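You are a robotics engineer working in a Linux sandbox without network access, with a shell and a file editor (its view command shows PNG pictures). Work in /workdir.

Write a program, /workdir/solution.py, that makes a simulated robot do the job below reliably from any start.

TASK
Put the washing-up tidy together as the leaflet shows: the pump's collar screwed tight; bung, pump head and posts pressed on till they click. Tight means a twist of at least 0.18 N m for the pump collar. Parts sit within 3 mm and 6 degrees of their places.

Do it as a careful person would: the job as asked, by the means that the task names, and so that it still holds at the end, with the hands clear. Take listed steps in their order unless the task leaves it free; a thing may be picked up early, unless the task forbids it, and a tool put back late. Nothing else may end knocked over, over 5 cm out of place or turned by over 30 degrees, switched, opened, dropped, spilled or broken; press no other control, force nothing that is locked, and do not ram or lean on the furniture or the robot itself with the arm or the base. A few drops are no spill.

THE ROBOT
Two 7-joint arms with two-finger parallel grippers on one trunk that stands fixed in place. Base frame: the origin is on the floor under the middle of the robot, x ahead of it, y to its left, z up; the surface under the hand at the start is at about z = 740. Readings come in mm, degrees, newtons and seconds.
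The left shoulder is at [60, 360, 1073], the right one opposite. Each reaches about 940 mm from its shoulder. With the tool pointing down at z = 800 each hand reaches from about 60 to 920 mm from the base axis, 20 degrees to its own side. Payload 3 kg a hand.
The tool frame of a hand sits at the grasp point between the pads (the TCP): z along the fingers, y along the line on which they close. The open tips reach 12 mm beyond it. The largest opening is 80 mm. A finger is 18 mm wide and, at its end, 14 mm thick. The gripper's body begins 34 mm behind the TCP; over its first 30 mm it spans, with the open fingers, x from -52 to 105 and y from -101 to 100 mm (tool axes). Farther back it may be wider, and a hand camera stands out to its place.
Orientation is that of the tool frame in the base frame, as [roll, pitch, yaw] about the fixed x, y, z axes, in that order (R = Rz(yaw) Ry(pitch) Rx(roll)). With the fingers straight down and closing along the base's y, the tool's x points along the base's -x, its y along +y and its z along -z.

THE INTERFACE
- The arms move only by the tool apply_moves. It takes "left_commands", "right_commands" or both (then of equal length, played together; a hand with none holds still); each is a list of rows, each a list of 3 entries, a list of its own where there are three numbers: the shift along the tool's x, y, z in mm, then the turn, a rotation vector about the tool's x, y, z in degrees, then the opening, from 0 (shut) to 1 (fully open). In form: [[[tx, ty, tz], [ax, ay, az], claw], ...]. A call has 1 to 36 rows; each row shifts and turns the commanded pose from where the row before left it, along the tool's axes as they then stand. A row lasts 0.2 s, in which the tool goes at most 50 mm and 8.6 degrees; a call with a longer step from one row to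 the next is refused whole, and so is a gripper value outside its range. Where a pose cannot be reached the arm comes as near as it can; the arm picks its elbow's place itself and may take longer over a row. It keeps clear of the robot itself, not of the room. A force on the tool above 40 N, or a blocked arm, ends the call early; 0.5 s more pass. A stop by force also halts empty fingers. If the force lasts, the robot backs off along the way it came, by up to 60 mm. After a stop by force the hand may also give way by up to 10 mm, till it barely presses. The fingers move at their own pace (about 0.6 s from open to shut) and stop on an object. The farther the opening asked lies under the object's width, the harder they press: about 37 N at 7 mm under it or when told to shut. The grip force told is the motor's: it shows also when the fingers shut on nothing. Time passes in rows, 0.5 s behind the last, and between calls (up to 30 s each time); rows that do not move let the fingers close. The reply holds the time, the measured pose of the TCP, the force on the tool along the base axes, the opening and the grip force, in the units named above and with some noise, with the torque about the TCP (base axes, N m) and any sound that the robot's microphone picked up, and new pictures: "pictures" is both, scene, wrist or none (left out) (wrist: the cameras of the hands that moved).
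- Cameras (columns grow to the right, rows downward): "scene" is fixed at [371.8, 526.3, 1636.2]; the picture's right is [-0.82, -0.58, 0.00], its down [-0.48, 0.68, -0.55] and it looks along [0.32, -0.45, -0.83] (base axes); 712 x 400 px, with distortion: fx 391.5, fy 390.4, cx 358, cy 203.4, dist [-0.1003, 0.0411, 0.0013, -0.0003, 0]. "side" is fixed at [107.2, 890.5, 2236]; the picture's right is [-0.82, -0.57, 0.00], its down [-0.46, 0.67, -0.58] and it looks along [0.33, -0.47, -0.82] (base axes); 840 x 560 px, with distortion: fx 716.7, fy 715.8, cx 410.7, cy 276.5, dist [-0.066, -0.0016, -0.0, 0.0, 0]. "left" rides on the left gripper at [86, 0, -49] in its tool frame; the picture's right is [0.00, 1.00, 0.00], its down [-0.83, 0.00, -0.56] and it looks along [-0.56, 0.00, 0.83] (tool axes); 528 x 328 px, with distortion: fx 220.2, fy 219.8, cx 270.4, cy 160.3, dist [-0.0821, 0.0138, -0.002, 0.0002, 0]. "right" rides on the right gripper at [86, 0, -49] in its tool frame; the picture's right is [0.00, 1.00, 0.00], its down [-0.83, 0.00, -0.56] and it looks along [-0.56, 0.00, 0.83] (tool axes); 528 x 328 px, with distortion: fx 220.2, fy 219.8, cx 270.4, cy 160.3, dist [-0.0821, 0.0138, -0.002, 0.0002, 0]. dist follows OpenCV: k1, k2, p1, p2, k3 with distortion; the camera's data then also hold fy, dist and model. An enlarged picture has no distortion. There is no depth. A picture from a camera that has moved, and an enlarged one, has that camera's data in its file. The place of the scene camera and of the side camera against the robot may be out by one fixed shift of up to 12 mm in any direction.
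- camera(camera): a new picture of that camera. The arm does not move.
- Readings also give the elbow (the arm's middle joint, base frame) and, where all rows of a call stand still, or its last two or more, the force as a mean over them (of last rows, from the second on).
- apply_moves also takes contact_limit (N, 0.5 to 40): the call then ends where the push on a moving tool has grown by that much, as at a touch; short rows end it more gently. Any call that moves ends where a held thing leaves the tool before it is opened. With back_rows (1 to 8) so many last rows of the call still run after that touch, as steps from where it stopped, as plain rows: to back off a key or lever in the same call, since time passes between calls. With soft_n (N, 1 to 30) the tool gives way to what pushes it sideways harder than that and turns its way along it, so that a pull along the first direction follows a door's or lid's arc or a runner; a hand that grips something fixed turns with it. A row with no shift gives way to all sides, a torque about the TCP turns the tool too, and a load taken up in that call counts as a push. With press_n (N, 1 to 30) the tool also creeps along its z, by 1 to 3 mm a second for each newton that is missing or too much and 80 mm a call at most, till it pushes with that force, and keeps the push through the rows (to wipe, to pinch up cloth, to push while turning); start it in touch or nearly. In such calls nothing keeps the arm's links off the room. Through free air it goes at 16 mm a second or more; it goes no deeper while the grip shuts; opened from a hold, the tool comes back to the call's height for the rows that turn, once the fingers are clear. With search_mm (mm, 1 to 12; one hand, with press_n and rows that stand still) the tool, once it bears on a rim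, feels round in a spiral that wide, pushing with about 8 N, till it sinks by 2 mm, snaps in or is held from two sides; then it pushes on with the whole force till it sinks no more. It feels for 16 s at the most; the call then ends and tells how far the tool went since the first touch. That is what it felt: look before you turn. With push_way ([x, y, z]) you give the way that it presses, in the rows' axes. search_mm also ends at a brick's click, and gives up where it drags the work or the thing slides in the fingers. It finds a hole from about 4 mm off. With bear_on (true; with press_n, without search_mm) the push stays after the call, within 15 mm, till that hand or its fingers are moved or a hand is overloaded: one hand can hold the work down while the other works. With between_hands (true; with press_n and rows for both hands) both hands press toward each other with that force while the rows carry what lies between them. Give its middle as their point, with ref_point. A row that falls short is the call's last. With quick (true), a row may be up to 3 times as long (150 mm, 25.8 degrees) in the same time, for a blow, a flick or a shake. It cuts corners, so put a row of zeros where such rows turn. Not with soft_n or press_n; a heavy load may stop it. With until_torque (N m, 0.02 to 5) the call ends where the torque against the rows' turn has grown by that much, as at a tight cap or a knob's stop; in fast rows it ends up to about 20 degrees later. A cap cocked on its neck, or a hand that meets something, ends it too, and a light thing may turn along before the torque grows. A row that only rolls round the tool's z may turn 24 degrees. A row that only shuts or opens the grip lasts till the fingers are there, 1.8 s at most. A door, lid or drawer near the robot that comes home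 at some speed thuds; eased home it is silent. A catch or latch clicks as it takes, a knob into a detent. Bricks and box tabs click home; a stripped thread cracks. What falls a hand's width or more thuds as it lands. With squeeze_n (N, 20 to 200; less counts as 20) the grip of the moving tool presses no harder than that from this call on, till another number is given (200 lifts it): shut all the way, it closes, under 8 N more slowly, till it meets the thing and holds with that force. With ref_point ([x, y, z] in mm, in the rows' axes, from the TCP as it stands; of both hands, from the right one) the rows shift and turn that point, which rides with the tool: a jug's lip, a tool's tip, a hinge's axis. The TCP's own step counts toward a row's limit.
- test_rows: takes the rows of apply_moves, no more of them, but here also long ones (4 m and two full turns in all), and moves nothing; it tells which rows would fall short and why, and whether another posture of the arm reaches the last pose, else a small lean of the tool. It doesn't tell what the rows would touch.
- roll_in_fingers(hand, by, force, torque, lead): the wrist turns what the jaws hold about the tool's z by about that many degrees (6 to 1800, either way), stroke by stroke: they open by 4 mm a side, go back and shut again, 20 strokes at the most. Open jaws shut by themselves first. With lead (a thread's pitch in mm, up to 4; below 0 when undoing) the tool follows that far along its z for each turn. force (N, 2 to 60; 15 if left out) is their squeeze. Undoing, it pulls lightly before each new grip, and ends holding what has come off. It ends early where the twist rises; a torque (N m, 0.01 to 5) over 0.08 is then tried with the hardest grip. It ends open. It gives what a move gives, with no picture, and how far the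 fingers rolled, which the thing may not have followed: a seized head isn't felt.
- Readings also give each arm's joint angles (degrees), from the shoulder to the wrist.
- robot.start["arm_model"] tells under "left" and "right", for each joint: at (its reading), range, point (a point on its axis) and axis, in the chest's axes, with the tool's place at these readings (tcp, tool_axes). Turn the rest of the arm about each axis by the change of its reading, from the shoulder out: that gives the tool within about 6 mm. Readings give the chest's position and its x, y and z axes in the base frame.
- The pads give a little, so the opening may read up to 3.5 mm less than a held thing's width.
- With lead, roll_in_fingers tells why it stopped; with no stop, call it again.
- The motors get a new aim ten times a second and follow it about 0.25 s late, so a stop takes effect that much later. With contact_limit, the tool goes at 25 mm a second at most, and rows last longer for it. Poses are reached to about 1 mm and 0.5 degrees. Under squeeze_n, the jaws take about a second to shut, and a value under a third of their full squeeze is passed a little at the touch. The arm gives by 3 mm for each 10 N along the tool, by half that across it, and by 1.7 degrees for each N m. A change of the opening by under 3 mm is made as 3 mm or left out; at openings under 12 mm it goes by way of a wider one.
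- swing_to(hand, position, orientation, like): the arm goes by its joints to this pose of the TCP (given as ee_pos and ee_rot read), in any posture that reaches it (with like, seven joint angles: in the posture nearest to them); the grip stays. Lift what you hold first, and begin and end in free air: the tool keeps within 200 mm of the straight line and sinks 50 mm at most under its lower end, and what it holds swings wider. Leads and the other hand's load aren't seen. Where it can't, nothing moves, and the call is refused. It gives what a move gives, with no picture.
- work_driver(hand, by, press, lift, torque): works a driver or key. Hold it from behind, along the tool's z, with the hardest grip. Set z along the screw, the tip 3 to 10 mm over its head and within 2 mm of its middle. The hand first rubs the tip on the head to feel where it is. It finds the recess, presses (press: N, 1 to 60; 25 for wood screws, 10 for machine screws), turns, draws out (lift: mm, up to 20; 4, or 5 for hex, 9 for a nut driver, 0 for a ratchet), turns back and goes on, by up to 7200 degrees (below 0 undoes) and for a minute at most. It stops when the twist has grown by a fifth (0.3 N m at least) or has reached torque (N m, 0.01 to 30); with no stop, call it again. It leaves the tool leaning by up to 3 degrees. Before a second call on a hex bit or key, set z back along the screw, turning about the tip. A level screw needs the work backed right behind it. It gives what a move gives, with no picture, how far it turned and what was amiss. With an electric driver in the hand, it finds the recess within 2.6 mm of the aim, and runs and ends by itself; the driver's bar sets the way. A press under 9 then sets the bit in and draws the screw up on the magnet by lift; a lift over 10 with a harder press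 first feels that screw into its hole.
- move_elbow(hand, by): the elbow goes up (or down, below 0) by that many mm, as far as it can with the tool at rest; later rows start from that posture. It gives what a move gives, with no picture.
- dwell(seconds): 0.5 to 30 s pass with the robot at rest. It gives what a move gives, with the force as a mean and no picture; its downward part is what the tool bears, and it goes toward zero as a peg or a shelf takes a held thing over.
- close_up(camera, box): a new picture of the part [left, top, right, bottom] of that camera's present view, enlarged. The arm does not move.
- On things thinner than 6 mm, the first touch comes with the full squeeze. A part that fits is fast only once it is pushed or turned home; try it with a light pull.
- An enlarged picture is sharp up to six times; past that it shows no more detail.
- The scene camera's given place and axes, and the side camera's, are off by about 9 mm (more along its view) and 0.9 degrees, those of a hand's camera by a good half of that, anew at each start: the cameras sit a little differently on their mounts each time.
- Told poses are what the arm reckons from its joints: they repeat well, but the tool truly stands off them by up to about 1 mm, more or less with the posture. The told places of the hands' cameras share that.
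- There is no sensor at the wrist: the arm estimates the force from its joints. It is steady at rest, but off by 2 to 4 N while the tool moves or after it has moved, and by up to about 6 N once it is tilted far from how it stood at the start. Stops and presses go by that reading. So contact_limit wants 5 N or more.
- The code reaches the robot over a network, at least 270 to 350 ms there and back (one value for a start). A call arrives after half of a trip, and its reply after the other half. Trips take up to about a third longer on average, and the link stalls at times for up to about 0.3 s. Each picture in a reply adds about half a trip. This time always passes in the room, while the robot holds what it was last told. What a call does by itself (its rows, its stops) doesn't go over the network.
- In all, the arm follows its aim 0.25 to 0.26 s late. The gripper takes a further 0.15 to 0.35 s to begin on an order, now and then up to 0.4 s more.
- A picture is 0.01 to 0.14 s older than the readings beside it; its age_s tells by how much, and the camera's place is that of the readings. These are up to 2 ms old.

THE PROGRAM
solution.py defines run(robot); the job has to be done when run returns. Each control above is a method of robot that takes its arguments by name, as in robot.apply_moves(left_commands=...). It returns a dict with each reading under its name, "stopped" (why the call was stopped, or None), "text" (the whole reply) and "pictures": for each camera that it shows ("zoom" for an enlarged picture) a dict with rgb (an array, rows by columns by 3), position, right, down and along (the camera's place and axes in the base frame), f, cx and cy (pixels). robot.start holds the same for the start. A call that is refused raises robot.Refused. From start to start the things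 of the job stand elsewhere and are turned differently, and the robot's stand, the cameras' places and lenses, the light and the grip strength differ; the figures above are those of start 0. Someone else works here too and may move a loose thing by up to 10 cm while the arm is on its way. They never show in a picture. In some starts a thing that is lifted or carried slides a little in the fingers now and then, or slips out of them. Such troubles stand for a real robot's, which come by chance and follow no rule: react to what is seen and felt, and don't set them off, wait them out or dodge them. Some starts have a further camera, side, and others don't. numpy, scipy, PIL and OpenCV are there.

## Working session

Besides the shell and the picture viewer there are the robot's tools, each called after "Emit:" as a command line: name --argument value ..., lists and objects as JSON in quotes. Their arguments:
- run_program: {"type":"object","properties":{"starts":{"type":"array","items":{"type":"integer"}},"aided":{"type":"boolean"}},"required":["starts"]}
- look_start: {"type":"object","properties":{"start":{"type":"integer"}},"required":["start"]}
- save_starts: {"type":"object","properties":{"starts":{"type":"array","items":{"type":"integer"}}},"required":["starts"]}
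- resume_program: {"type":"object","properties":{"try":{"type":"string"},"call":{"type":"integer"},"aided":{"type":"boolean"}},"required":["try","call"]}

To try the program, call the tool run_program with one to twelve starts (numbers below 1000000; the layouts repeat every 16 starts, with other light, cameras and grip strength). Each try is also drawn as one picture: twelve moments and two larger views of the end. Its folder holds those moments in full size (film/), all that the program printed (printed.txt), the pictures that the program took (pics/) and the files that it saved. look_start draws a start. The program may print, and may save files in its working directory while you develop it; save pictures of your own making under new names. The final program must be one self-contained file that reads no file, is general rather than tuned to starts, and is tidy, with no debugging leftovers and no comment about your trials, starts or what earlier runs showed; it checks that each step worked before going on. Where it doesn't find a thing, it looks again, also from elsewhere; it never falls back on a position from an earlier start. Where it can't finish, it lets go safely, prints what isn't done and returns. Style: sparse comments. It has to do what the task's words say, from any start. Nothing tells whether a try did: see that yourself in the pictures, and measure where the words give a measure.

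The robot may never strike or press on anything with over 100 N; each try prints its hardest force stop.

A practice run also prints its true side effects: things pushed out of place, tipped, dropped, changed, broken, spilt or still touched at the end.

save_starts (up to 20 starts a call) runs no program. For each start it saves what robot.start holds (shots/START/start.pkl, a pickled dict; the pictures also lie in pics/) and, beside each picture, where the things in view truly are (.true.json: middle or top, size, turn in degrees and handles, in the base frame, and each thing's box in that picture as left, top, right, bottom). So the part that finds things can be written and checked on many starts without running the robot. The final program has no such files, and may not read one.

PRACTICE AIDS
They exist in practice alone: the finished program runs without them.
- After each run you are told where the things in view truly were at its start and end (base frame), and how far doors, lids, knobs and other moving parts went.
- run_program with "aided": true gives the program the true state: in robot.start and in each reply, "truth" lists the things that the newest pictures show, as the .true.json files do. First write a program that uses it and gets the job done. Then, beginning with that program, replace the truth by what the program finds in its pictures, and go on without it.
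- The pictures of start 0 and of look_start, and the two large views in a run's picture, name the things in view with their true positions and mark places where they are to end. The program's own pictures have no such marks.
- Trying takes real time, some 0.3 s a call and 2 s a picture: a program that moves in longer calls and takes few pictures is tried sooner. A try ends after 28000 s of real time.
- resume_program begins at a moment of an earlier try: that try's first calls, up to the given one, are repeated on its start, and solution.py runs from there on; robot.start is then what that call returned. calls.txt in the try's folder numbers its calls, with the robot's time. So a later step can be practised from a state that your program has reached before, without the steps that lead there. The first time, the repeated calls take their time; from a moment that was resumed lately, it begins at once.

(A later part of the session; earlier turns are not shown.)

```bash
cd /workdir; cat src/g_job.py
```

```text
# ---------------------------------------------------------------- the job

# A part's pose on the base, how far above it the part meets a rim, and whether it clicks.
Seat = collections.namedtuple("Seat", "name place entry clicks")
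LEAFLET_STEPS = (
    Seat("bung", shift(0, ROW, 13.5), 7.2, True),
    Seat("flask", shift(WELL, ROW, FLOOR), 22, False),
    Seat("tube", shift(WELL, ROW, FLOOR + 14), 82, False),
    Seat("collar", shift(WELL, ROW, FLOOR + 94), 40, False),
    Seat("head", shift(WELL, ROW, FLOOR + 120), 13, True),
    Seat("divider", shift(-SLOT, ROW, FLOOR), 24, False),
    Seat("divider", shift(SLOT, ROW, FLOOR), 24, False),
    Seat("cup", shift(RING, ROW, FLOOR), 11, False),
    Seat("post", shift(-BOSS[0], BOSS[1], 14.5), 12, True),
    Seat("post", shift(*BOSS, 14.5), 12, True),
    Seat("bar", shift(0, BOSS[1], 163), 14.5, False))
HOSTS = {"tube": ("flask", 96), "collar": ("flask", 96), "head": ("tube", 120)}
THREAD, TWIST, LEAN = 9.0, 0.3, 10.0
TABLE_AREA = (250, -640), (1080, 740)
POKES = [(0, 0)] + [(r * np.cos(a), r * np.sin(a)) for r, n in ((1.1, 4), (2.2, 8)) for a in np.arange(n) * 2 * np.pi / n]


def widened(points, margin):
    return np.vstack([points + margin * np.array(d) for d in itertools.product((-1, 1), (-1, 1), (0,))])


def around(shape, T, margin):
    return widened(apply(T, shape.corners), margin)


class Job:
    def __init__(self, robot):
        self.robot, self.bench = robot, Bench()
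        self.arms = [Arm(robot, "left"), Arm(robot, "right")]
        self.planner = Planner(self.bench, self.arms)
        self.base, self.fitted, self.done = None, {}, set()
        self.lost, self.sweeps, self.stalls = [], 0, 0

    # ------------------------------------------------------------ getting about

    def travel(self, arm, T, *beyond):
        if not self.go(arm, T, *beyond):
            raise Trouble(f"the {arm.name} arm cannot get to {np.round(T[:3, 3])}")

    def go(self, arm, T, *beyond):
        """Takes the tool to a pose, if it can get there and on to some others; returns whether it could."""
        for other in self.arms:
            if other is not arm or (arm.wound and not arm.load):
                self.park(other)
        for afresh in (False, True):
            if afresh:
                self.park(arm, afresh)
            route = self.planner.route(arm, T)
            if arm.able(route + [arm.coordinates(P) for P in beyond]):
                arm.follow(route)
                return True
        self.planner.banned += [(arm, P) for P in (T, *beyond)]
        return False

    def park(self, arm, afresh=False):
        """Takes an arm up to its own side, and if need be brings its joints back to their middles."""
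        T = shift(470, 480 * arm.side, 1100) @ DOWN
        if afresh or arm.wound or arm.side * arm.aim[1, 3] < 380 or arm.aim[2, 3] < 1060 or arm.aim[0, 3] > 560:
            route = self.planner.route(arm, T)
            if arm.able(route):
                arm.follow(route)
            else:
                arm.line(shift(z=1080 - arm.aim[2, 3]) @ arm.aim)
            if afresh or arm.wound or gap(arm.at, T)[0] > 10:
                arm.unwind(T)

    def watch(self, target, distance, slant, yaws=range(0, 360, 20), arms=None):
        """Brings a free hand's camera to look at a point; returns that arm."""
        cloud, found = self.bench.cloud(), []
        for arm, extra in itertools.product(arms or [arm for arm in self.arms if not arm.load], (0, 15)):
            tools = self.planner.viewpoints(arm, target, distance + 4 * extra, slant + extra, yaws)
            cost, T = self.planner.best(arm, tools, 80, cloud)
            found += [(cost + extra / 3, arm, T)] if T is not None else []
        if not found:
            raise Trouble(f"no camera can look at {np.round(target)}")
        _, arm, T = min(found, key=lambda one: one[0])
        arm.opening = 80
        self.travel(arm, T)
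        return arm

    # ------------------------------------------------------------ finding things

    def sweep(self):
        """Pictures of the whole table, from three places with each hand, and from others each time."""
        views, aside = [], (0, 45, -45)[self.sweeps % 3]
        self.sweeps += 1
        for arm in self.arms:
            arm.opening, own = 0 if arm.load else 80, []
            for x, y, pitch in ((530, 100, 19), (680, 270, 20), (530, 400, 19)):
                self.travel(arm, shift(x - abs(aside), (y + aside) * arm.side, 1105) @ turn("y", pitch) @ DOWN)
                load = [(arm.load.kind.shape, arm.at @ arm.held)] if arm.load else []
                own += [arm.close_up([u, v, u + 284, v + 176], load) for u in (0, 244) for v in (0, 152)]
            if arm.lens.wood is None:
                learn_wood(own)
            views += own
        return views

    def calibrate(self, guess, distances, doubt):
        """Looks at the base from several sides with each hand, to learn how the cameras sit."""
        views = []
        for arm, yaw, distance in itertools.product(self.arms, (-70, 0, 70), distances):
            yaws = heading(guess[:3, 3] - arm.shoulder) + yaw + np.array([-10, 0, 10])
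            with contextlib.suppress(Trouble):
                self.watch(guess[:3, 3], distance, 25, yaws, [arm])
                views.append(arm.look(around(BASE, guess, 15)))
        return calibrate(views, guess, doubt * np.array([1, 1, 0.7, 0.09, 0.09, 0.2]), 1 + len(distances))

    def recalibrate(self):
        """Near and far views at the place of work tell a camera's shift from its turn."""
        self.free_hands()
        found = self.calibrate(self.base.pose, [175, 300], 5)
        if found is None:
            self.lost.append(self.base)
            raise Trouble("the cameras do not agree on the base")
        self.base.pose = found

    def survey(self):
        """Finds everything that is neither fitted nor held."""
        views = self.sweep()
        if self.base is None:
            guess = self.bench.search(Scan(views, *TABLE_AREA), KINDS["base"], [0])[1]
            found = None if guess is None else self.calibrate(guess, [320], 14)
            if found is None:
                raise Trouble("the base was not found")
            self.base = Thing(KINDS["base"], found)
        scan = Scan(views, *TABLE_AREA)
        self.bench.sides, self.lost = scan.table(), []
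        self.bench.things = [self.base, *self.fitted.values()]
        guess = scan.leaflet()
        T, edges, _ = self.bench.refit(showing(views, LEAFLET, guess), KINDS["leaflet"], guess, 20)
        self.bench.things.append(Thing(KINDS["leaflet"], T if edges > 0.5 else guess))
        self.bench.things += [arm.load for arm in self.arms if arm.load and arm.load is not self.base]
        if self.sweeps > 1:
            self.relocate(self.base, scan)
        for kind in TRAYS:
            self.discover(scan, kind)
        scan = Scan(views, *TABLE_AREA, self.bench.clutter())
        for kind in PARTS:
            for _ in range(len(self.bench.named(kind.name)), sum(seat.name == kind.name for seat in LEAFLET_STEPS)):
                self.discover(scan, kind)

    def discover(self, scan, kind):
        """Adds a thing of this kind to the bench if it is seen; one that has fallen over has to fit clearly better."""
        usual = 2 if kind.name == "bung" else 1
        worth, T = self.bench.search(scan, kind, range(usual))
        if worth < 0.9:
            rival, other = self.bench.search(scan, kind, range(usual, len(kind.rests)))
            T = other if rival > worth + 0.08 else T
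        if T is not None:
            self.bench.things.append(Thing(kind, T))

    def relocate(self, thing, scan):
        worth, T = self.bench.search(scan, thing.kind, range(len(thing.kind.rests)), thing)
        if T is not None:
            thing.pose = T
        return T is not None

    def seek(self, thing):
        """Looks for a thing near where it last was, and failing that over the whole table."""
        if thing not in self.bench.things:
            return
        centre, views = np.r_[thing.middle[:2], TABLE], []
        reach = 135 + thing.kind.shape.reach
        self.bench.things.remove(thing)
        try:
            arms = None
            for yaws in (range(-70, -10, 10), range(20, 80, 10)):
                with contextlib.suppress(Trouble):
                    arms = [self.watch(centre, 2 * reach + 50, 20, yaws, arms)]
                    views.append(arms[0].look(widened(centre, 0.8 * reach)))
            found = views and self.relocate(thing, Scan(views, centre[:2] - reach, centre[:2] + reach,
                                                        self.bench.clutter()))
        finally:
            self.bench.things.append(thing)
        if not found:
            self.survey()

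    def sight(self, view, thing, reach):
        """Corrects a loose or fitted thing's place from one picture; returns whether the picture shows it."""
        T, edges, colour = self.bench.refit([view], thing.kind, thing.pose, reach, thing)
        shown = edges + min(colour, 0.15) > 0.65
        if shown:
            thing.pose = T
        return shown

    # ------------------------------------------------------------ taking and putting

    def pick(self, thing, move):
        arm, planned = move.arm, thing.pose
        arm.opening = opening_for(move.width)
        self.travel(arm, move.take @ shift(z=-STANDOFF), move.take)
        if not self.sight(arm.look(around(thing.kind.shape, planned, 12)), thing, 7):
            self.seek(thing)
            raise Trouble(f"the {thing.kind.name} was not where it had been seen")
        take = thing.kind.nearest(thing.pose, planned) @ inv(planned) @ move.take
        if self.planner.crowding(arm, take, arm.opening, self.bench.cloud()) == np.inf and gap(take, move.take)[0] > 2:
            raise Trouble(f"the {thing.kind.name} has to be taken another way")
        arm.line(take @ shift(z=-STANDOFF))
        if not arm.feel((STANDOFF - 28) * take[:3, 2], 9):
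            arm.trim(take @ shift(z=-28))
            arm.feel(28 * take[:3, 2], 9)
        if (take - arm.at)[:3, 3] @ take[:3, 2] < 3:
            arm.grip(0)
        if not thing.kind.thinnest - 4 < arm.width < move.width + 4.5 or arm.opening:
            arm.grip(opening_for(move.width))
            arm.line(take @ shift(z=-STANDOFF))
            self.planner.banned.append((arm, move.take))
            self.seek(thing)
            raise Trouble(f"the hand missed the {thing.kind.name}")
        arm.load, arm.held = thing, shift(y=-(inv(arm.at) @ take)[1, 3]) @ inv(arm.at) @ thing.pose
        arm.offers = 0
        arm.line(shift(z=22) @ arm.aim, 7)

    def bring(self, arm, goals, rise):
        """Carries the load over the easiest of some goals; returns that goal."""
        thing, width = arm.load, opening_for(arm.width)
        tools = (np.array(goals)[:, None] @ thing.kind.twins @ inv(arm.held)).reshape(-1, 4, 4)
        tools[:, 2, 3] += np.clip(self.bench.ground(tools[:, :3, 3]) + 1 - lowest(fingers(width), tools), 1, 9)
        for _ in range(4):
            T = self.planner.best(arm, tools, width, self.bench.cloud(thing))[1]
            if T is not None and self.go(arm, shift(z=rise - 1) @ T, T):
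                return shift(z=-1) @ T @ arm.held
        raise Trouble(f"the {thing.kind.name} cannot be put down as it is held")

    def inspect(self, arm, points=np.zeros((0, 3)), trust=0.04):
        """A picture of the load and some points; corrects how the load sits, a large slide only if it fits better."""
        shape = arm.load.kind.shape
        view = arm.look(np.vstack([around(shape, arm.at @ arm.held, 10), points]))
        others, before = self.bench.solids(arm.load), arm.at @ arm.held
        best, best_share = before, 0.45
        for k, doubt in enumerate(([1.2, 0.6, 1.2, 0.5, 0.6, 1], [3, 1, 4, 1, 5, 2], [9, 2, 14, 2, 20, 3])):
            T = fit([view], shape, before, doubt, others, arm.at)
            share = view.match(shape, T, others)[0]
            if share > best_share + k * trust:
                best, best_share = T, share
        arm.held = inv(arm.at) @ (arm.load.kind.nearest(best, before) if arm.load.kind.fold == ROUND else best)
        arm.load.pose = arm.at @ arm.held
        return view

    def release(self, arm):
        if arm.load:
            arm.load.pose, arm.load = arm.at @ arm.held, None
        arm.grip(opening_for(arm.width))
        arm.line(arm.aim @ shift(z=-STANDOFF), 20)

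    def set_down(self, arm, goals):
        thing = arm.load
        goal = self.bring(arm, goals, 24)
        self.inspect(arm)
        T = shift(z=12) @ thing.kind.nearest(goal, thing.pose) @ inv(arm.held)
        if lowest(fingers(round(arm.width)), T) > TABLE + 10:
            arm.line(T)
        arm.feel([0, 0, TABLE - 6 - lowest(thing.kind.shape, arm.aim @ arm.held)], 6.5, 2)
        self.release(arm)
        thing.pose = shift(z=TABLE - lowest(thing.kind.shape, thing.pose)) @ thing.pose
        if not self.sight(arm.look(around(thing.kind.shape, thing.pose, 20)), thing, 14):
            self.seek(thing)

    def free_hands(self):
        """Sets down what a hand still holds, as it is held if no steady pose can be had."""
        for arm in self.arms:
            try:
                if arm.load:
                    self.set_down(arm, self.planner.laid(arm.load))
            except Trouble:
                if not arm.load:
                    raise
                T = pose((arm.at @ arm.held)[:3, :3], [0, 0, 0])
                T = shift(z=TABLE - lowest(arm.load.kind.shape, T)) @ T
                self.set_down(arm, [shift(*spot) @ turn("z", yaw) @ T for spot in self.planner.spots(arm.load)
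                                    for yaw in range(0, 360, 45)])

    def centre_base(self):
        """Moves the base to where both hands can work on it, unless it stands there."""
        self.free_hands()
        for _, T, stays in self.planner.base_places(self.base)[:60]:
            move = None if stays else self.planner.move(self.base, self.base.pose, [T], 25)
            if move:
                self.pick(self.base, move)
                self.set_down(move.arm, [T])
            if move or stays:
                return

    # ------------------------------------------------------------ fitting a part

    def goal(self, seat):
        T = self.base.pose @ seat.place
        if seat.name in HOSTS:
            host, height = HOSTS[seat.name]
            T[:2, 3] = apply(self.bench.named(host)[0].pose, [0, 0, height])[:2]
        return T

    def goals(self, seat, slanted):
        """The hand's camera keeps a slanted hold from standing the bung quite upright, so it goes in leaning."""
        goal = self.goal(seat)
        if seat.name == "bung" and slanted:
            return [goal @ turn("z", yaw) @ turn("y", LEAN) for yaw in range(0, 360, 15)]
        return [goal]

    def align(self, arm, seat, lean, trust):
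        """Looks at the load and its seat, and brings the one right over the other."""
        mouth = shift(z=seat.entry) @ self.goal(seat)
        view = self.inspect(arm, apply(mouth, list(itertools.product((-45, 45), (-45, 45), (-20, 0)))), trust)
        host = self.bench.named(HOSTS[seat.name][0])[0] if seat.name in HOSTS else self.base
        if not self.sight(view, host, 7 if host is self.base else 5):
            self.lost.append(self.base)
            raise Trouble(f"the {host.kind.name} is not where it was")
        T = shift(z=seat.entry + 3) @ arm.load.kind.nearest(self.goal(seat) @ lean, arm.load.pose) @ inv(arm.held)
        arm.line(shift(z=max(0, arm.aim[2, 3] - T[2, 3])) @ T, 10)
        arm.feel([0, 0, T[2, 3] - arm.aim[2, 3] - 0.01], 8)
        return T

    def insert(self, arm, seat):
        """Lowers or presses the load into its seat, feeling round for the way in; returns whether it is upright."""
        def left():
            return (arm.at @ arm.held)[2, 3] - self.goal(seat)[2, 3]

        goal = self.bring(arm, self.goals(seat, arm.held[2, 2] > -0.78), seat.entry + 12)
        lean = pose((inv(self.goal(seat)) @ goal)[:3, :3], 0)
        for k, poke in enumerate([(0, 0), *POKES]):
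            if k in (0, 1, 6):
                T = self.align(arm, seat, lean, 0.015 if k else 0.04)
            else:
                arm.line(shift(*poke) @ T, 10)
            arm.trim(shift(*poke) @ T)
            arm.feel([0, 0, -left() - 4], 11, 4 if seat.entry > 20 else 2)
            clicked = seat.clicks and left() < 9 and self.press(arm, left() + 3, 28)
            if clicked or left() < (4 if seat.clicks else 2.5) and (k or not seat.clicks):
                return lean[2, 2] > 0.999
            arm.line(shift(z=seat.entry + 3 - left()) @ arm.aim, 10)
        raise Trouble(f"the {seat.name} does not go into its place")

    def press(self, arm, travel, force):
        """Pushes straight down with a force; returns whether there was a click since the last time it was heard."""
        if not arm.feel([0, 0, -travel - 0.3 * force], force, 1.2):
            arm.line(shift(z=arm.at[2, 3] - arm.aim[2, 3]) @ arm.aim)
        return "snap" in arm.heard

    def handiest(self, tools, opening, thing):
        """The arm and the one of some tool poses with which a thing is best reached."""
        cloud = self.bench.cloud(thing)
        _, T, arm = min(((*self.planner.best(arm, tools, opening, cloud), arm) for arm in self.arms), key=lambda one: one[0])
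        if T is None:
            raise Trouble(f"no hand can reach the {thing.kind.name}")
        return arm, T.copy()

    def poke_home(self, thing):
        """Presses a part home with the shut fingertips; returns whether it clicked."""
        top = shift(*apply(thing.pose, [0, 0, thing.kind.shape.corners[:, 2].max()]) + (12.3 + 8) * UP)
        arm, T = self.handiest(top @ np.array([turn("z", yaw) for yaw in range(0, 360, 15)]) @ DOWN, 0, thing)
        arm.opening, arm.heard = 0, ""
        self.travel(arm, shift(z=12) @ T, T)
        arm.feel([0, 0, -24], 7)
        clicked = self.press(arm, 8, 33)
        arm.line(shift(z=STANDOFF) @ T)
        arm.grip(60)
        return clicked

    def height(self, index):
        """How far above its final place a picture shows a part, or None where it is not seen on its seat."""
        seat, thing = LEAFLET_STEPS[index], self.fitted[index]
        shape, others = thing.kind.shape, self.bench.solids(thing)
        goal = shift(z=-THREAD * (seat.name == "collar")) @ thing.kind.nearest(self.goal(seat), thing.pose)
        start = shift(z=np.clip(thing.pose[2, 3] - goal[2, 3], 0, 12)) @ goal
        top = apply(start, [0, 0, shape.corners[:, 2].max()])
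        arm = min(self.arms, key=lambda arm: np.linalg.norm(arm.at[:3, 3] - top))
        for yaws in (None, range(0, 180, 20), range(180, 360, 20)):
            if yaws:
                arm = self.watch(top, 170, 35, yaws)
            elif np.linalg.norm(arm.at[:3, 3] - top) > 130:
                continue
            view = arm.look(around(shape, start, 15))
            lean = 3 if seat.name == "divider" else 0.5
            T = hunt([view], shape, start, start, [1.2, 1.2, 9, lean, lean, 3], others)
            T = polish([view], shape, T, start, start, np.array([0.4, 0.4, 3, lean / 2, lean / 2, 2]), others)
            if view.match(shape, T, others)[0] > 0.45:
                thing.pose = T
                return T[2, 3] - goal[2, 3]
        return None

    def screw(self, index):
        """Turns the collar down its thread; returns whether it is tight."""
        collar, T = self.fitted[index], shift(z=19) @ self.goal(LEAFLET_STEPS[index])
        seated = T[2, 3] - THREAD
        arm, T = self.handiest(T @ collar.kind.twins @ DOWN, 56, collar)
        arm.opening = 56
        self.travel(arm, shift(z=40) @ T, T)
        if not self.sight(arm.look(around(COLLAR, collar.pose, 15)), collar, 5):
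            self.lost.append(self.base)
            raise Trouble("the collar is not where it was")
        T[:3, 3] = collar.pose[:3, 3] + 19 * UP
        for _ in range(6):
            level = shift(*T[:3, 3]) @ turn("z", arm.coordinates()[5]) @ DOWN
            arm.line(level)
            arm.trim(level)
            arm.read(self.robot.roll_in_fingers(hand=arm.name, by=360, force=15, torque=TWIST, lead=3))
            arm.aim, T[2, 3] = arm.at, max(arm.at[2, 3], seated)
            if "twist" in arm.stopped:
                self.stalls += 1
                break
        T[2, 3], collar.pose = seated, shift(z=seated - 19 - collar.pose[2, 3]) @ collar.pose
        arm.follow([arm.coordinates(), arm.coordinates(T @ turn("z", -6))])
        arm.line(T)
        arm.trim(pose(arm.at[:3, :3], T[:3, 3]))
        try:
            return arm.wrench(TWIST) > 0.75 * TWIST or self.stalls > 2
        finally:
            self.release(arm)

    def clear_round(self, thing):
        """Sets aside the nearest part that stands in the hand's way; returns whether there was one."""
        others = [other for other in self.bench.named("flask", "cup", "collar", "head", "bung", "bar")
                  if other is not thing and other.base is None]
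        skin = apply(thing.pose, thing.kind.shape.skin(4))
        gaps = [clearance(other.kind.shape, other.pose, skin, 110) for other in others]
        for k in np.argsort(gaps)[:np.count_nonzero(np.array(gaps) < 110)]:
            poses = [T for T in self.planner.laid(others[k]) if abs(T[2, 2] - others[k].pose[2, 2]) < 0.2]
            move = poses and self.planner.move(others[k], others[k].pose, poses)
            if move:
                self.pick(others[k], move)
                self.set_down(move.arm, [move.put])
                return True
        return False

    def fetch(self, seat):
        """Takes up a part; returns the arm, or None where a thing was only set down elsewhere."""
        self.free_hands()
        loose = [thing for thing in self.bench.named(seat.name) if thing.base is None]
        if not loose:
            self.survey()
            raise Trouble(f"the {seat.name} was not found")
        plans = [(thing, *self.planner.fitting(thing, self.goals(seat, thing.pose[2, 2] < 0.7))) for thing in loose]
        plans = [plan for plan in plans if plan[1]]
        if not plans:
            if any(self.clear_round(thing) for thing in loose):
                return None
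            self.lost += loose
            raise Trouble(f"the {seat.name} lies where neither hand can take it")
        thing, move, direct = min(plans, key=lambda plan: plan[1].cost + 20 * (not plan[2]))
        self.pick(thing, move)
        if direct:
            return move.arm
        self.set_down(move.arm, [move.put])
        return None

    def put(self, index):
        """Takes a part to its seat and lets go of it; returns False where a thing was only set down elsewhere."""
        seat = LEAFLET_STEPS[index]
        holding = [arm for arm in self.arms if arm.load and arm.load.kind.name == seat.name and arm.offers < 3]
        arm = holding[0] if holding else self.fetch(seat)
        if not arm:
            return False
        thing, arm.heard = arm.load, ""
        arm.offers += 1
        upright = self.insert(arm, seat)
        if upright and seat.clicks and "snap" in arm.heard:
            self.done.add(index)
        self.release(arm)
        if not upright:
            thing.pose = self.goal(seat)
        thing.attach(self.base)
        self.fitted[index] = thing
        return True

    def loosen(self, index):
        self.fitted.pop(index).attach(None)
        self.done.discard(index)

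    def secure(self, index):
        """Presses or screws home a part that still needs it, and checks that it is in its place."""
        seat, thing = LEAFLET_STEPS[index], self.fitted[index]
        if seat.clicks and index not in self.done and self.poke_home(thing):
            self.done.add(index)
        height, fast = self.height(index), seat.clicks or seat.name == "collar"
        if height is None and index in self.done:
            return
        if height is None or (height >= 4 and not fast):
            self.loosen(index)
            self.lost += [self.base, thing] * (height is None)
            raise Trouble(f"the {seat.name} is not seen in its place")
        if seat.name == "collar" and index not in self.done:
            if not self.screw(index):
                raise Trouble("the collar is not tight")
            height = self.height(index) or 0
        if height >= (2.2 if seat.clicks and index not in self.done else 4):
            self.done.discard(index)
            raise Trouble(f"the {seat.name} is not home")
        self.done.add(index)
        thing.pose = shift(z=-height) @ thing.pose

    def review(self):
        """Looks the tidy over from both sides; a part that merely stands in it and is gone counts as loose again."""
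        views, centre = [], apply(self.base.pose, [0, 0, 80])
        whole = BASE.carrying(self.bench.riders(self.base))
        for side in (90, 270):
            arm = self.watch(centre, 300, 35, heading(self.base.pose[:, 0]) + side + np.arange(-40, 41, 20))
            views.append(arm.look(around(whole, self.base.pose, 10)))
            if not self.sight(views[-1], self.base, 7):
                self.lost.append(self.base)
                raise Trouble("the base is not where it was")
        for index, thing in list(self.fitted.items()):
            matches = [view.match(thing.kind.shape, thing.pose, self.bench.solids(thing)) for view in views]
            seen = [share for share, count in matches if count > 25]
            if thing.kind.name in ("divider", "cup", "bar") and seen and max(seen) < 0.3:
                self.done.discard(index)

    def fit_part(self, index):
        if index not in self.fitted and not self.put(index):
            return False
        self.secure(index)
        return True

    def attempt(self, action, tries):
        """Tries an action until it works, each time after looking for what went astray."""
        for _ in range(tries):
            for arm in self.arms:
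                self.lost += [arm.dropped] if arm.dropped else []
                arm.dropped = None
            try:
                while self.lost:
                    self.seek(self.lost.pop(0))
                if action() is not False:
                    return True
            except (Trouble, self.robot.Refused) as trouble:
                print(f"Trying again: {trouble}")
        return False

    def let_go(self):
        """Leaves both hands empty and clear of the work."""
        self.attempt(self.free_hands, 3)
        for arm in self.arms:
            with contextlib.suppress(Trouble, self.robot.Refused):
                if arm.load:
                    arm.feel([0, 0, TABLE - lowest(arm.load.kind.shape, arm.aim @ arm.held)], 7)
                    self.release(arm)
                self.park(arm)

    def assemble(self):
        for index in range(len(LEAFLET_STEPS)):
            if index not in self.done and not self.attempt(functools.partial(self.fit_part, index), 12):
                return False
        return True

    def run(self):
        if self.attempt(self.survey, 4):
            self.attempt(self.centre_base, 4)
            self.attempt(self.recalibrate, 2)
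            if self.assemble():
                self.attempt(self.review, 2)
                self.assemble()
        self.let_go()
        undone = [seat.name for index, seat in enumerate(LEAFLET_STEPS) if index not in self.done]
        print(f"Not done: {', '.join(undone)}." if undone else "The tidy is assembled.")


def run(robot):
    Job(robot).run()
```

```bash
cd /workdir; cat src/e_arm.py src/f_plan.py
```

```text
# ---------------------------------------------------------------- moving an arm

class Trouble(Exception):
    """A step did not go as planned; the message says how."""


def dot(a, b):
    return (a * b).sum(-1, keepdims=True)


class Arm:
    """Keeps the commanded pose (aim), the measured one (at) and what the hand holds."""

    def __init__(self, robot, name):
        self.robot, self.name, self.side = robot, name, 1 if name == "left" else -1
        self.shoulder = np.add(robot.start["chest position"], robot.start["arm_model"][name]["point"][0])
        self.lens, self.load, self.held, self.dropped, self.heard = Lens(), None, None, None, ""
        self.offers = 0
        self.read(robot.start)
        self.aim, self.opening = self.at, min(80, self.width)

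    def read(self, reply):
        R = Rotation.from_euler("xyz", reply[f"{self.name}_ee_rot"], degrees=True).as_matrix()
        self.at, self.width = pose(R, reply[f"{self.name}_ee_pos"]), reply[f"{self.name}_grip_width"]
        self.twist, self.stopped = reply[f"{self.name}_wrist_torque"][2], reply.get("stopped") or ""
        self.heard += str(reply.get("heard") or "")
        self.joints = reply[f"{self.name}_joint angles"]

    @property
    def wound(self):
        """Whether the shoulder's joints have drifted against each other, toward their ends."""
        return abs(self.joints[0]) > 105 or abs(self.joints[2]) > 75

    def unwind(self, T):
        """Swings the tool to a pose, with the joints near their middles."""
        orientation = Rotation.from_matrix(T[:3, :3]).as_euler("xyz", degrees=True)
        self.read(self.robot.swing_to(hand=self.name, position=T[:3, 3].tolist(),
                                      orientation=orientation.tolist(), like=[0, -20, 0, 140, 0, 60, 0]))
        self.aim = self.at
        self.check_load()

    def check_load(self):
        if self.load and ("left the tool" in self.stopped or self.width < self.load.kind.thinnest - 5):
            self.load.pose = self.at @ self.held
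            self.dropped, self.load = self.load, None
            raise Trouble(f"the {self.dropped.kind.name} slipped out of the fingers")

    def posture(self, T):
        """For tool poses, with the elbow up: wrist, elbow, the wrist's bend, its swing aside, and the hand's roll."""
        z, flange = T[..., :3, 2], T[..., :3, 3] - 207 * T[..., :3, 2]
        wrist = flange - 88 * unit((flange - self.shoulder) * [1, 1, 0])
        for _ in range(4):
            stretch = np.linalg.norm(wrist - self.shoulder, axis=-1, keepdims=True)
            along, left = unit(wrist - self.shoulder), unit(np.cross(UP, wrist - self.shoulder))
            cos = np.clip((326.6 ** 2 + stretch ** 2 - 392.8 ** 2) / (2 * 326.6 * stretch), -1, 1)
            elbow = self.shoulder + 326.6 * (cos * along + np.sqrt(1 - cos ** 2) * np.cross(along, left))
            forearm = 0.978 * unit(wrist - elbow) + 0.21 * np.cross(left, unit(wrist - elbow))
            square = forearm - dot(forearm, z) * z
            sense = np.where(dot(square, np.cross(z, left)) < 0, -1, 1)
            out = unit(square) * sense
            wrist = flange - 88 * out
        bend = sense * np.arccos(np.clip(dot(forearm, z), -1, 1))
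        swing = np.arccos(np.clip(dot(np.cross(out, z), left), -1, 1))
        roll = self.side * np.arctan2(dot(np.cross(out, T[..., :3, 0]), z), -dot(out, T[..., :3, 0]))
        bend, swing, roll = np.degrees([bend, swing, roll])[..., 0]
        return wrist, elbow, bend, swing, wrap(roll + 45) - 45

    def strain(self, T):
        """A cost for holding the tool at these poses, infinite out of reach."""
        wrist, _, bend, swing, roll = self.posture(T)
        stretch = np.linalg.norm(wrist - self.shoulder, axis=-1)
        tilt = np.degrees(np.arccos(np.clip(-T[..., 2, 2], -1, 1)))
        excess = [(stretch - 660) / 18, (330 - stretch) / 30, (30 - bend) / 14, (swing - 45) / 18,
                  (abs(roll + 45) - 70) / 35, tilt / 22, (-60 - self.side * T[..., 1, 3]) / 80]
        able = (stretch < 718) & (stretch > 240) & (bend > -20) & (bend < 150) & (abs(roll + 45) < 155) & (tilt < 65)
        return np.where(able, (np.maximum(excess, 0) ** 2).sum(0), np.inf)

    def bodies(self, T, opening):
        wrist, elbow = self.posture(T)[:2]
        return [(fingers(round(opening)), T), (PALM, T), (FOREARM, pose(aligning(UP, elbow - wrist), wrist))]

    def coordinates(self, T=None):
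        """Place, tilt and a yaw that is unwrapped as the last joint goes, of a pose or of the present aim."""
        T, roll = (self.aim, self.joints[6]) if T is None else (T, self.posture(T)[4])
        tilt, near = aligning(-UP, T[:3, 2]), heading(T[:3, 3] - self.shoulder) + self.side * roll
        return np.r_[T[:3, 3], rotvec(tilt)[:2], near + wrap(heading(tilt.T @ -T[:3, 0]) - near)]

    @staticmethod
    def placed(c):
        return pose(rotation([c[3], c[4], 0]), c[:3]) @ turn("z", c[5]) @ DOWN

    def leg(self, a, b, pace):
        """Poses, one a row, that ease from coordinates a to b."""
        degrees = np.linalg.norm(b[3:5] - a[3:5]) + abs(b[5] - a[5])
        rows = max(np.linalg.norm(b[:3] - a[:3]) / pace, degrees / 7.5)
        if rows < 0.002:
            return []
        speeds = np.r_[0.3, 0.65, np.ones(int(np.ceil(rows)) - 1), 0.65, 0.3] if rows > 0.3 else np.ones(1)
        return [self.placed(a + (b - a) * f) for f in np.cumsum(speeds) / speeds.sum()]

    def rows(self, poses):
        steps = [unstep(inv(a) @ b).tolist() for a, b in zip([self.aim, *poses], poses)]
        return {f"{self.name}_commands": [[d[:3], d[3:], self.opening / 80] for d in steps]}

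    def play(self, poses, **options):
        """Runs the poses, one a row; returns whether all were run."""
        for first in range(0, len(poses), 36):
            some = poses[first:first + 36]
            self.read(self.robot.apply_moves(**self.rows(some), pictures="none", **options))
            if self.stopped:
                way = unit(some[-1][:3, 3] - self.aim[:3, 3])
                along = shift(*way * (way @ (self.at - self.aim)[:3, 3])) @ self.aim
                self.aim = along if "contact_limit" in options and gap(along, self.at)[0] < 5 else self.at
            else:
                self.aim = some[-1]
            self.check_load()
            if self.stopped:
                return False
        return True

    def able(self, route):
        """Whether the robot says that it can follow a route of coordinates."""
        count = max(1, 34 // (len(route) - 1))
        poses = [self.placed(a + (b - a) * (k + 1) / count) for a, b in zip(route, route[1:]) for k in range(count)][-36:]
        return "every row is in reach" in self.robot.test_rows(**self.rows(poses))["text"]

    def follow(self, route, pace=None):
        """Goes through free air along a route of coordinates."""
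        pace = pace or (30 if self.load else 45)
        if not self.play([T for a, b in zip(route, route[1:]) for T in self.leg(a, b, pace)]):
            raise Trouble(f"the {self.name} arm was stopped: {self.stopped}")
        error = unstep(inv(self.aim) @ self.at)
        far = np.linalg.norm(error[:3]) > 3 or np.linalg.norm(error[3:]) > 2
        self.aim = self.aim @ step(error * (1 if far else 0.3))
        if far:
            raise Trouble(f"the {self.name} arm fell short of its aim")

    def line(self, T, pace=None):
        a, b = self.coordinates(), self.coordinates(T)
        b[5] = a[5] + wrap(b[5] - a[5])
        self.follow([a, b], pace)

    def trim(self, T):
        """Takes out what is left of the error between the tool and a pose close by."""
        for _ in range(4):
            distance, degrees = gap(self.at, T)
            if distance < 0.25 and degrees < 0.15:
                break
            self.play([self.aim @ inv(self.at) @ T])

    def feel(self, vector, force, pace=4.0):
        """Shifts the tool until it meets this force; returns whether it did."""
        count = int(np.ceil(np.linalg.norm(vector) / pace))
        return not self.play([shift(*np.multiply(vector, (k + 1) / count)) @ self.aim for k in range(count)],
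                             contact_limit=force)

    def grip(self, opening):
        self.opening = min(80, opening)
        self.play([self.aim] * 2)

    def wrench(self, torque):
        """Shuts the fingers and turns them on, up to a torque; returns the most that they met."""
        def turned():
            """The mean of the torque reading and of what the arm's give tells."""
            self.play([self.aim @ turn("z", 1.5)] * 3)
            return (self.twist + rotvec(inv(self.at) @ self.aim)[2] / 1.7) / 2

        free, most = turned(), 0
        self.grip(0)
        for _ in range(12):
            most = max(most, turned() - free)
            if most > torque:
                break
        return most

    def look(self, points, screens=()):
        """An enlarged picture of the hand's camera that holds the points."""
        q = apply(inv(self.at @ MOUNT @ step(self.lens.offset)), points)
        xy = np.clip(q[:, :2] / np.maximum(q[:, 2:], 1), -1.5, 1.5)
        r2 = dot(xy, xy)
        size = np.array([528, 328])
        uv = np.clip(size / 2 + 220 * xy * (1 - 0.08 * r2 + 0.014 * r2 * r2), 0, size)
        half = size / 2 * np.clip(((uv.max(0) - uv.min(0) + 20) / size).max(), 1 / 6, 1)
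        middle = np.clip((uv.max(0) + uv.min(0)) / 2, half, size - half)
        return self.close_up([*middle - half, *middle + half], screens)

    def close_up(self, box, screens=()):
        picture = self.robot.close_up(camera=self.name, box=[float(v) for v in box])["pictures"]["zoom"]
        return View(picture, self.lens, [(fingers(round(self.width)), self.at), *screens])


# ---------------------------------------------------------------- planning

STANDOFF = 70
Move = collections.namedtuple("Move", "cost arm width take put")


def clearance(shape, T, cloud, far=30.0):
    near = cloud[((cloud - apply(T, shape.middle)) ** 2).sum(1) < (shape.reach + far) ** 2]
    near = apply(inv(T), near)
    near = near[((near > shape.corners.min(0) - far) & (near < shape.corners.max(0) + far)).all(1)]
    return min(far, shape.distance(near).min()) if len(near) else far


def lowest(shape, T):
    return (T[..., 2, :3] @ shape.corners.T).min(-1) + T[..., 2, 3]


def opening_for(width):
    return min(80, round(width + 14))


class Planner:
    def __init__(self, bench, arms):
        self.bench, self.arms, self.banned, self.known = bench, arms, [], {}

    def route(self, arm, goal):
        """Coordinates that lead up, over and down, no higher than need be."""
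        a, b = arm.coordinates(), arm.coordinates(goal)
        cloud = self.bench.cloud(arm.load)

        def clear(c):
            T = arm.placed(c)
            bodies = arm.bodies(T, max(arm.opening, arm.width))
            bodies += [(arm.load.kind.shape, T @ arm.held)] if arm.load else []
            return all(lowest(*body) > self.bench.ground(c[:3]) + 15 and clearance(*body, cloud) > 17 for body in bodies)

        way = np.linspace(a, b, 2 + int(np.linalg.norm((b - a) * [1, 1, 0.5, 3, 3, 2]) / 22))
        for c in way:
            while not clear(c):
                c[2] += 10
                if c[2] > 1350:
                    raise Trouble("there is no clear way for the hand")
        # The route is a string drawn taut over these heights.
        heights = maximum_filter1d(way[:, 2] - np.linspace(a[2], b[2], len(way)), 3) + np.linspace(a[2], b[2], len(way))
        route, k = [a, np.r_[a[:2], heights[0], a[3:]]], 0
        while k < len(way) - 1:
            slopes = (heights[k + 1:] - heights[k]) / np.arange(1, len(way) - k)
            k += 1 + np.flatnonzero(slopes > slopes.max() - 0.3)[-1]
            route.append(np.r_[way[k, :2], heights[k], way[k, 3:]])
        return route + [b]

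    def crowding(self, arm, T, opening, cloud):
        """A cost for how near the hand comes to things at a grip and on its ways in and out."""
        ways = [T @ shift(z=-d) for d in (0, 10, 25, 45, STANDOFF)]
        ways += [shift(z=d) @ P for P, rises in ((T, (15, 45, 90)), (ways[-1], (40, 100))) for d in rises]
        least = np.full(3, 30.0)
        for P in ways:
            least = np.minimum(least, [clearance(*body, cloud) for body in arm.bodies(P, opening)])
            if (least < [0.8, 3.5, 8]).any():
                return np.inf
        return (np.maximum(([5, 18, 28] - least) / [2.5, 6, 8], 0) ** 2).sum()

    def strains(self, arm, tools, opening):
        strains = np.full(tools.shape[:-2], np.inf)
        above = (tools[..., 2, 2] < -0.4) & (lowest(PALM, tools) > self.bench.level + 3.5)
        if above.any():
            T = tools[above]
            clear = lowest(fingers(opening), T) > self.bench.ground(T[:, :3, 3]) + 0.9
            strains[above] = np.where(clear & (arm.posture(T)[0][:, 2] > self.bench.level + 95), arm.strain(T), np.inf)
        for banned, T in self.banned:
            if banned is arm:
                strains[np.abs(tools - T)[..., :3, :].max(-2) @ [1, 1, 1, 0.004] < 0.15] = np.inf
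        return strains

    def best(self, arm, tools, opening, cloud, limit=np.inf):
        """The cheapest of some tool poses and its cost, if that is under the limit."""
        strains, found = self.strains(arm, tools, opening), None
        known = self.known.setdefault((arm, opening, cloud.sum()), {})
        for k in np.argsort(strains):
            if strains[k] >= limit:
                break
            key = tools[k].round(2).tobytes()
            if key not in known:
                known[key] = self.crowding(arm, tools[k], opening, cloud)
            cost = strains[k] + known[key]
            if cost < limit:
                limit, found = cost, tools[k]
        return (limit, found) if found is not None else (np.inf, None)

    def move(self, thing, start, goals, limit=np.inf):
        """The cheapest way to take a thing at the start pose and put it at one of the goals, or None."""
        kind, options, found = thing.kind, [], None
        rest = self.bench.cloud(thing)
        cloud = np.vstack([rest, apply(start, kind.shape.skin(4))])
        for arm, (grip, width, cost) in itertools.product(self.arms, kind.grips):
            takes, opening = start @ kind.twins @ grip, opening_for(width)
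            first = cost + self.strains(arm, takes, opening).min()
            if first < limit:
                puts = (np.array(goals)[:, None] @ kind.twins @ grip).reshape(-1, 4, 4)
                options.append((first, self.strains(arm, puts, opening).min(), cost, arm, width, takes, puts))
        for first, second, cost, arm, width, takes, puts in sorted(options, key=lambda option: option[0] + option[1]):
            if first + second >= limit:
                break
            more, take = self.best(arm, takes, opening_for(width), cloud, limit - second - cost)
            if take is not None:
                most, put = self.best(arm, puts, opening_for(width), rest, limit - more - cost)
                if put is not None:
                    limit = cost + more + most
                    found = Move(limit, arm, width, take, put @ inv(take) @ start)
        return found

    def room(self, but, above=0):
        """A function for the distance from table points to the nearest thing that stands higher than above."""
        cloud = self.bench.cloud(but)
        points = np.vstack([cloud[cloud[:, 2] > TABLE + above, :2], [[0, 0]]])
        tree = cKDTree(np.unique(np.round(points / 5), axis=0) * 5)
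        return lambda places: tree.query(places[..., :2], distance_upper_bound=200)[0].clip(0, 200)

    def spots(self, thing, count=4):
        """Free places on the table, well apart, the roomiest first."""
        grid = np.mgrid[450:780:15, -330:400:15].reshape(2, -1).T.astype(float)
        room, tall = np.minimum(self.room(thing)(grid), self.bench.margin(grid)), self.room(thing, 40)(grid)
        cost = (np.maximum([(thing.kind.shape.reach + 80 - room) / 20, (170 - tall) / 40], 0) ** 2).sum(0)
        cost += (((grid - [560, 0]) / [120, 300]) ** 2).sum(1) + 100 * (room < thing.kind.shape.reach + 10)
        found = []
        for place in grid[np.argsort(cost)[:np.count_nonzero(cost < 100)]]:
            if len(found) < count and all(np.linalg.norm(place - other) > 130 for other in found):
                found.append(place)
        return found

    def laid(self, thing, rests=None):
        """Poses in which a thing could be set down on the table."""
        return [shift(*spot, TABLE) @ turn("z", yaw) @ rest for spot in self.spots(thing)
                for rest in (thing.kind.laid if rests is None else rests)
                for yaw in range(0, 360 if abs(rest[2, 2]) < 0.99 else max(30, 360 // thing.kind.fold), 30)]

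    def promise(self, thing, poses, ends, cloud):
        """For each pose, a bound on the cost of moving the thing between there and one of the ends."""
        kind, bounds = thing.kind, np.full(len(poses), np.inf)
        for arm, (grip, width, cost) in itertools.product(self.arms, kind.grips):
            tools, opening = kind.twins @ grip, opening_for(width)
            at_ends = (np.array(ends)[:, None] @ tools).reshape(-1, 4, 4)
            if self.strains(arm, at_ends, opening).min() < np.inf:
                costs = cost + self.strains(arm, np.array(poses)[:, None] @ tools, opening).min(1)
                gain = np.subtract(bounds, costs, where=costs < np.inf, out=np.zeros(len(poses))).max()
                bounds = np.minimum(bounds, costs + self.best(arm, at_ends, opening, cloud, gain)[0])
        return bounds

    def fitting(self, thing, goals):
        """The next move toward a goal, and whether it ends there; otherwise it sets the thing down to be taken anew."""
        direct, kind, rest = self.move(thing, thing.pose, goals), thing.kind, self.bench.cloud(thing)
        poses = self.laid(thing)
        poses += [T for T in self.laid(thing, kind.tipped) if T[2, 2] > thing.pose[2, 2] + 0.3]
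        if (direct and direct.cost < 16) or not poses:
            return direct, True
        limit, found = direct.cost - 4 if direct else np.inf, None
        firsts = self.promise(thing, poses, [thing.pose], np.vstack([rest, apply(thing.pose, kind.shape.skin(4))]))
        for _ in range(3):
            seconds = self.promise(thing, poses, goals, rest)
            for tried, k in enumerate(np.argsort(firsts / 2 + seconds)[:60]):
                if firsts[k] / 2 + seconds[k] >= limit or (found and tried > 8):
                    break
                second = self.move(thing, poses[k], goals, limit)
                first = second and self.move(thing, thing.pose, [poses[k]], 2 * (limit - second.cost))
                if first:
                    limit, found = first.cost / 2 + second.cost, first
            goals = [T for T, cost in zip(poses, seconds) if cost < np.inf]
            if found or direct or not goals or firsts.min() == np.inf:
                break
        return (found, False) if found else (direct, True)

    def base_places(self, base):
        """Poses of the base from which both hands can work at ease, the best first, with their costs."""
        poses = np.array([base.pose] + [shift(x, y, TABLE) @ turn("z", yaw) for x in range(490, 680, 20)
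                                        for y in range(-120, 170, 20) for yaw in range(0, 360, 15)])

        def spots(*points):
            return (poses[:, None] @ np.array([[*p, 0, 1] for p in points])[..., None])[..., :3, 0]

        outline = spots(*itertools.product(np.linspace(-132, 132, 9), (-60, 0, 60)))
        room = np.minimum(self.room(base)(outline), self.bench.margin(outline)).min(1)
        low, tall = (self.room(base, z)(spots((WELL, ROW), (0, ROW), (RING, ROW))).min(1) for z in (10, 45))
        excess = [(75 - room) / 22, (160 - low) / 15, (190 - tall) / 35, (430 - outline[..., 0].min(1)) / 25]
        for arm, points in zip(self.arms, ([(WELL, ROW), (0, ROW)], [BOSS, (-BOSS[0], BOSS[1]), (RING, ROW)])):
            excess += list((np.linalg.norm((spots(*points) - arm.shoulder)[..., :2], axis=-1).T - 620) / 55)
        costs = (np.maximum(excess, 0) ** 2).sum(0) + 1000 * (room < 14)
        # A slanted hand cannot work from the cup's end when that end faces the robot.
        costs[1:] += 1.5 + (poses[1:, 0, 0] < -0.6)
        return [(costs[k], poses[k], k == 0) for k in np.argsort(costs)]

    def viewpoints(self, arm, target, distance, slant, yaws=range(0, 360, 20)):
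        """Tool poses from which the camera looks at a target, at a slant from straight down."""
        return np.array([shift(*target) @ turn("z", yaw) @ turn("y", -slant) @ DOWN @ shift(z=-distance) @ ACROSS
                         @ inv(MOUNT) for yaw in yaws])
```

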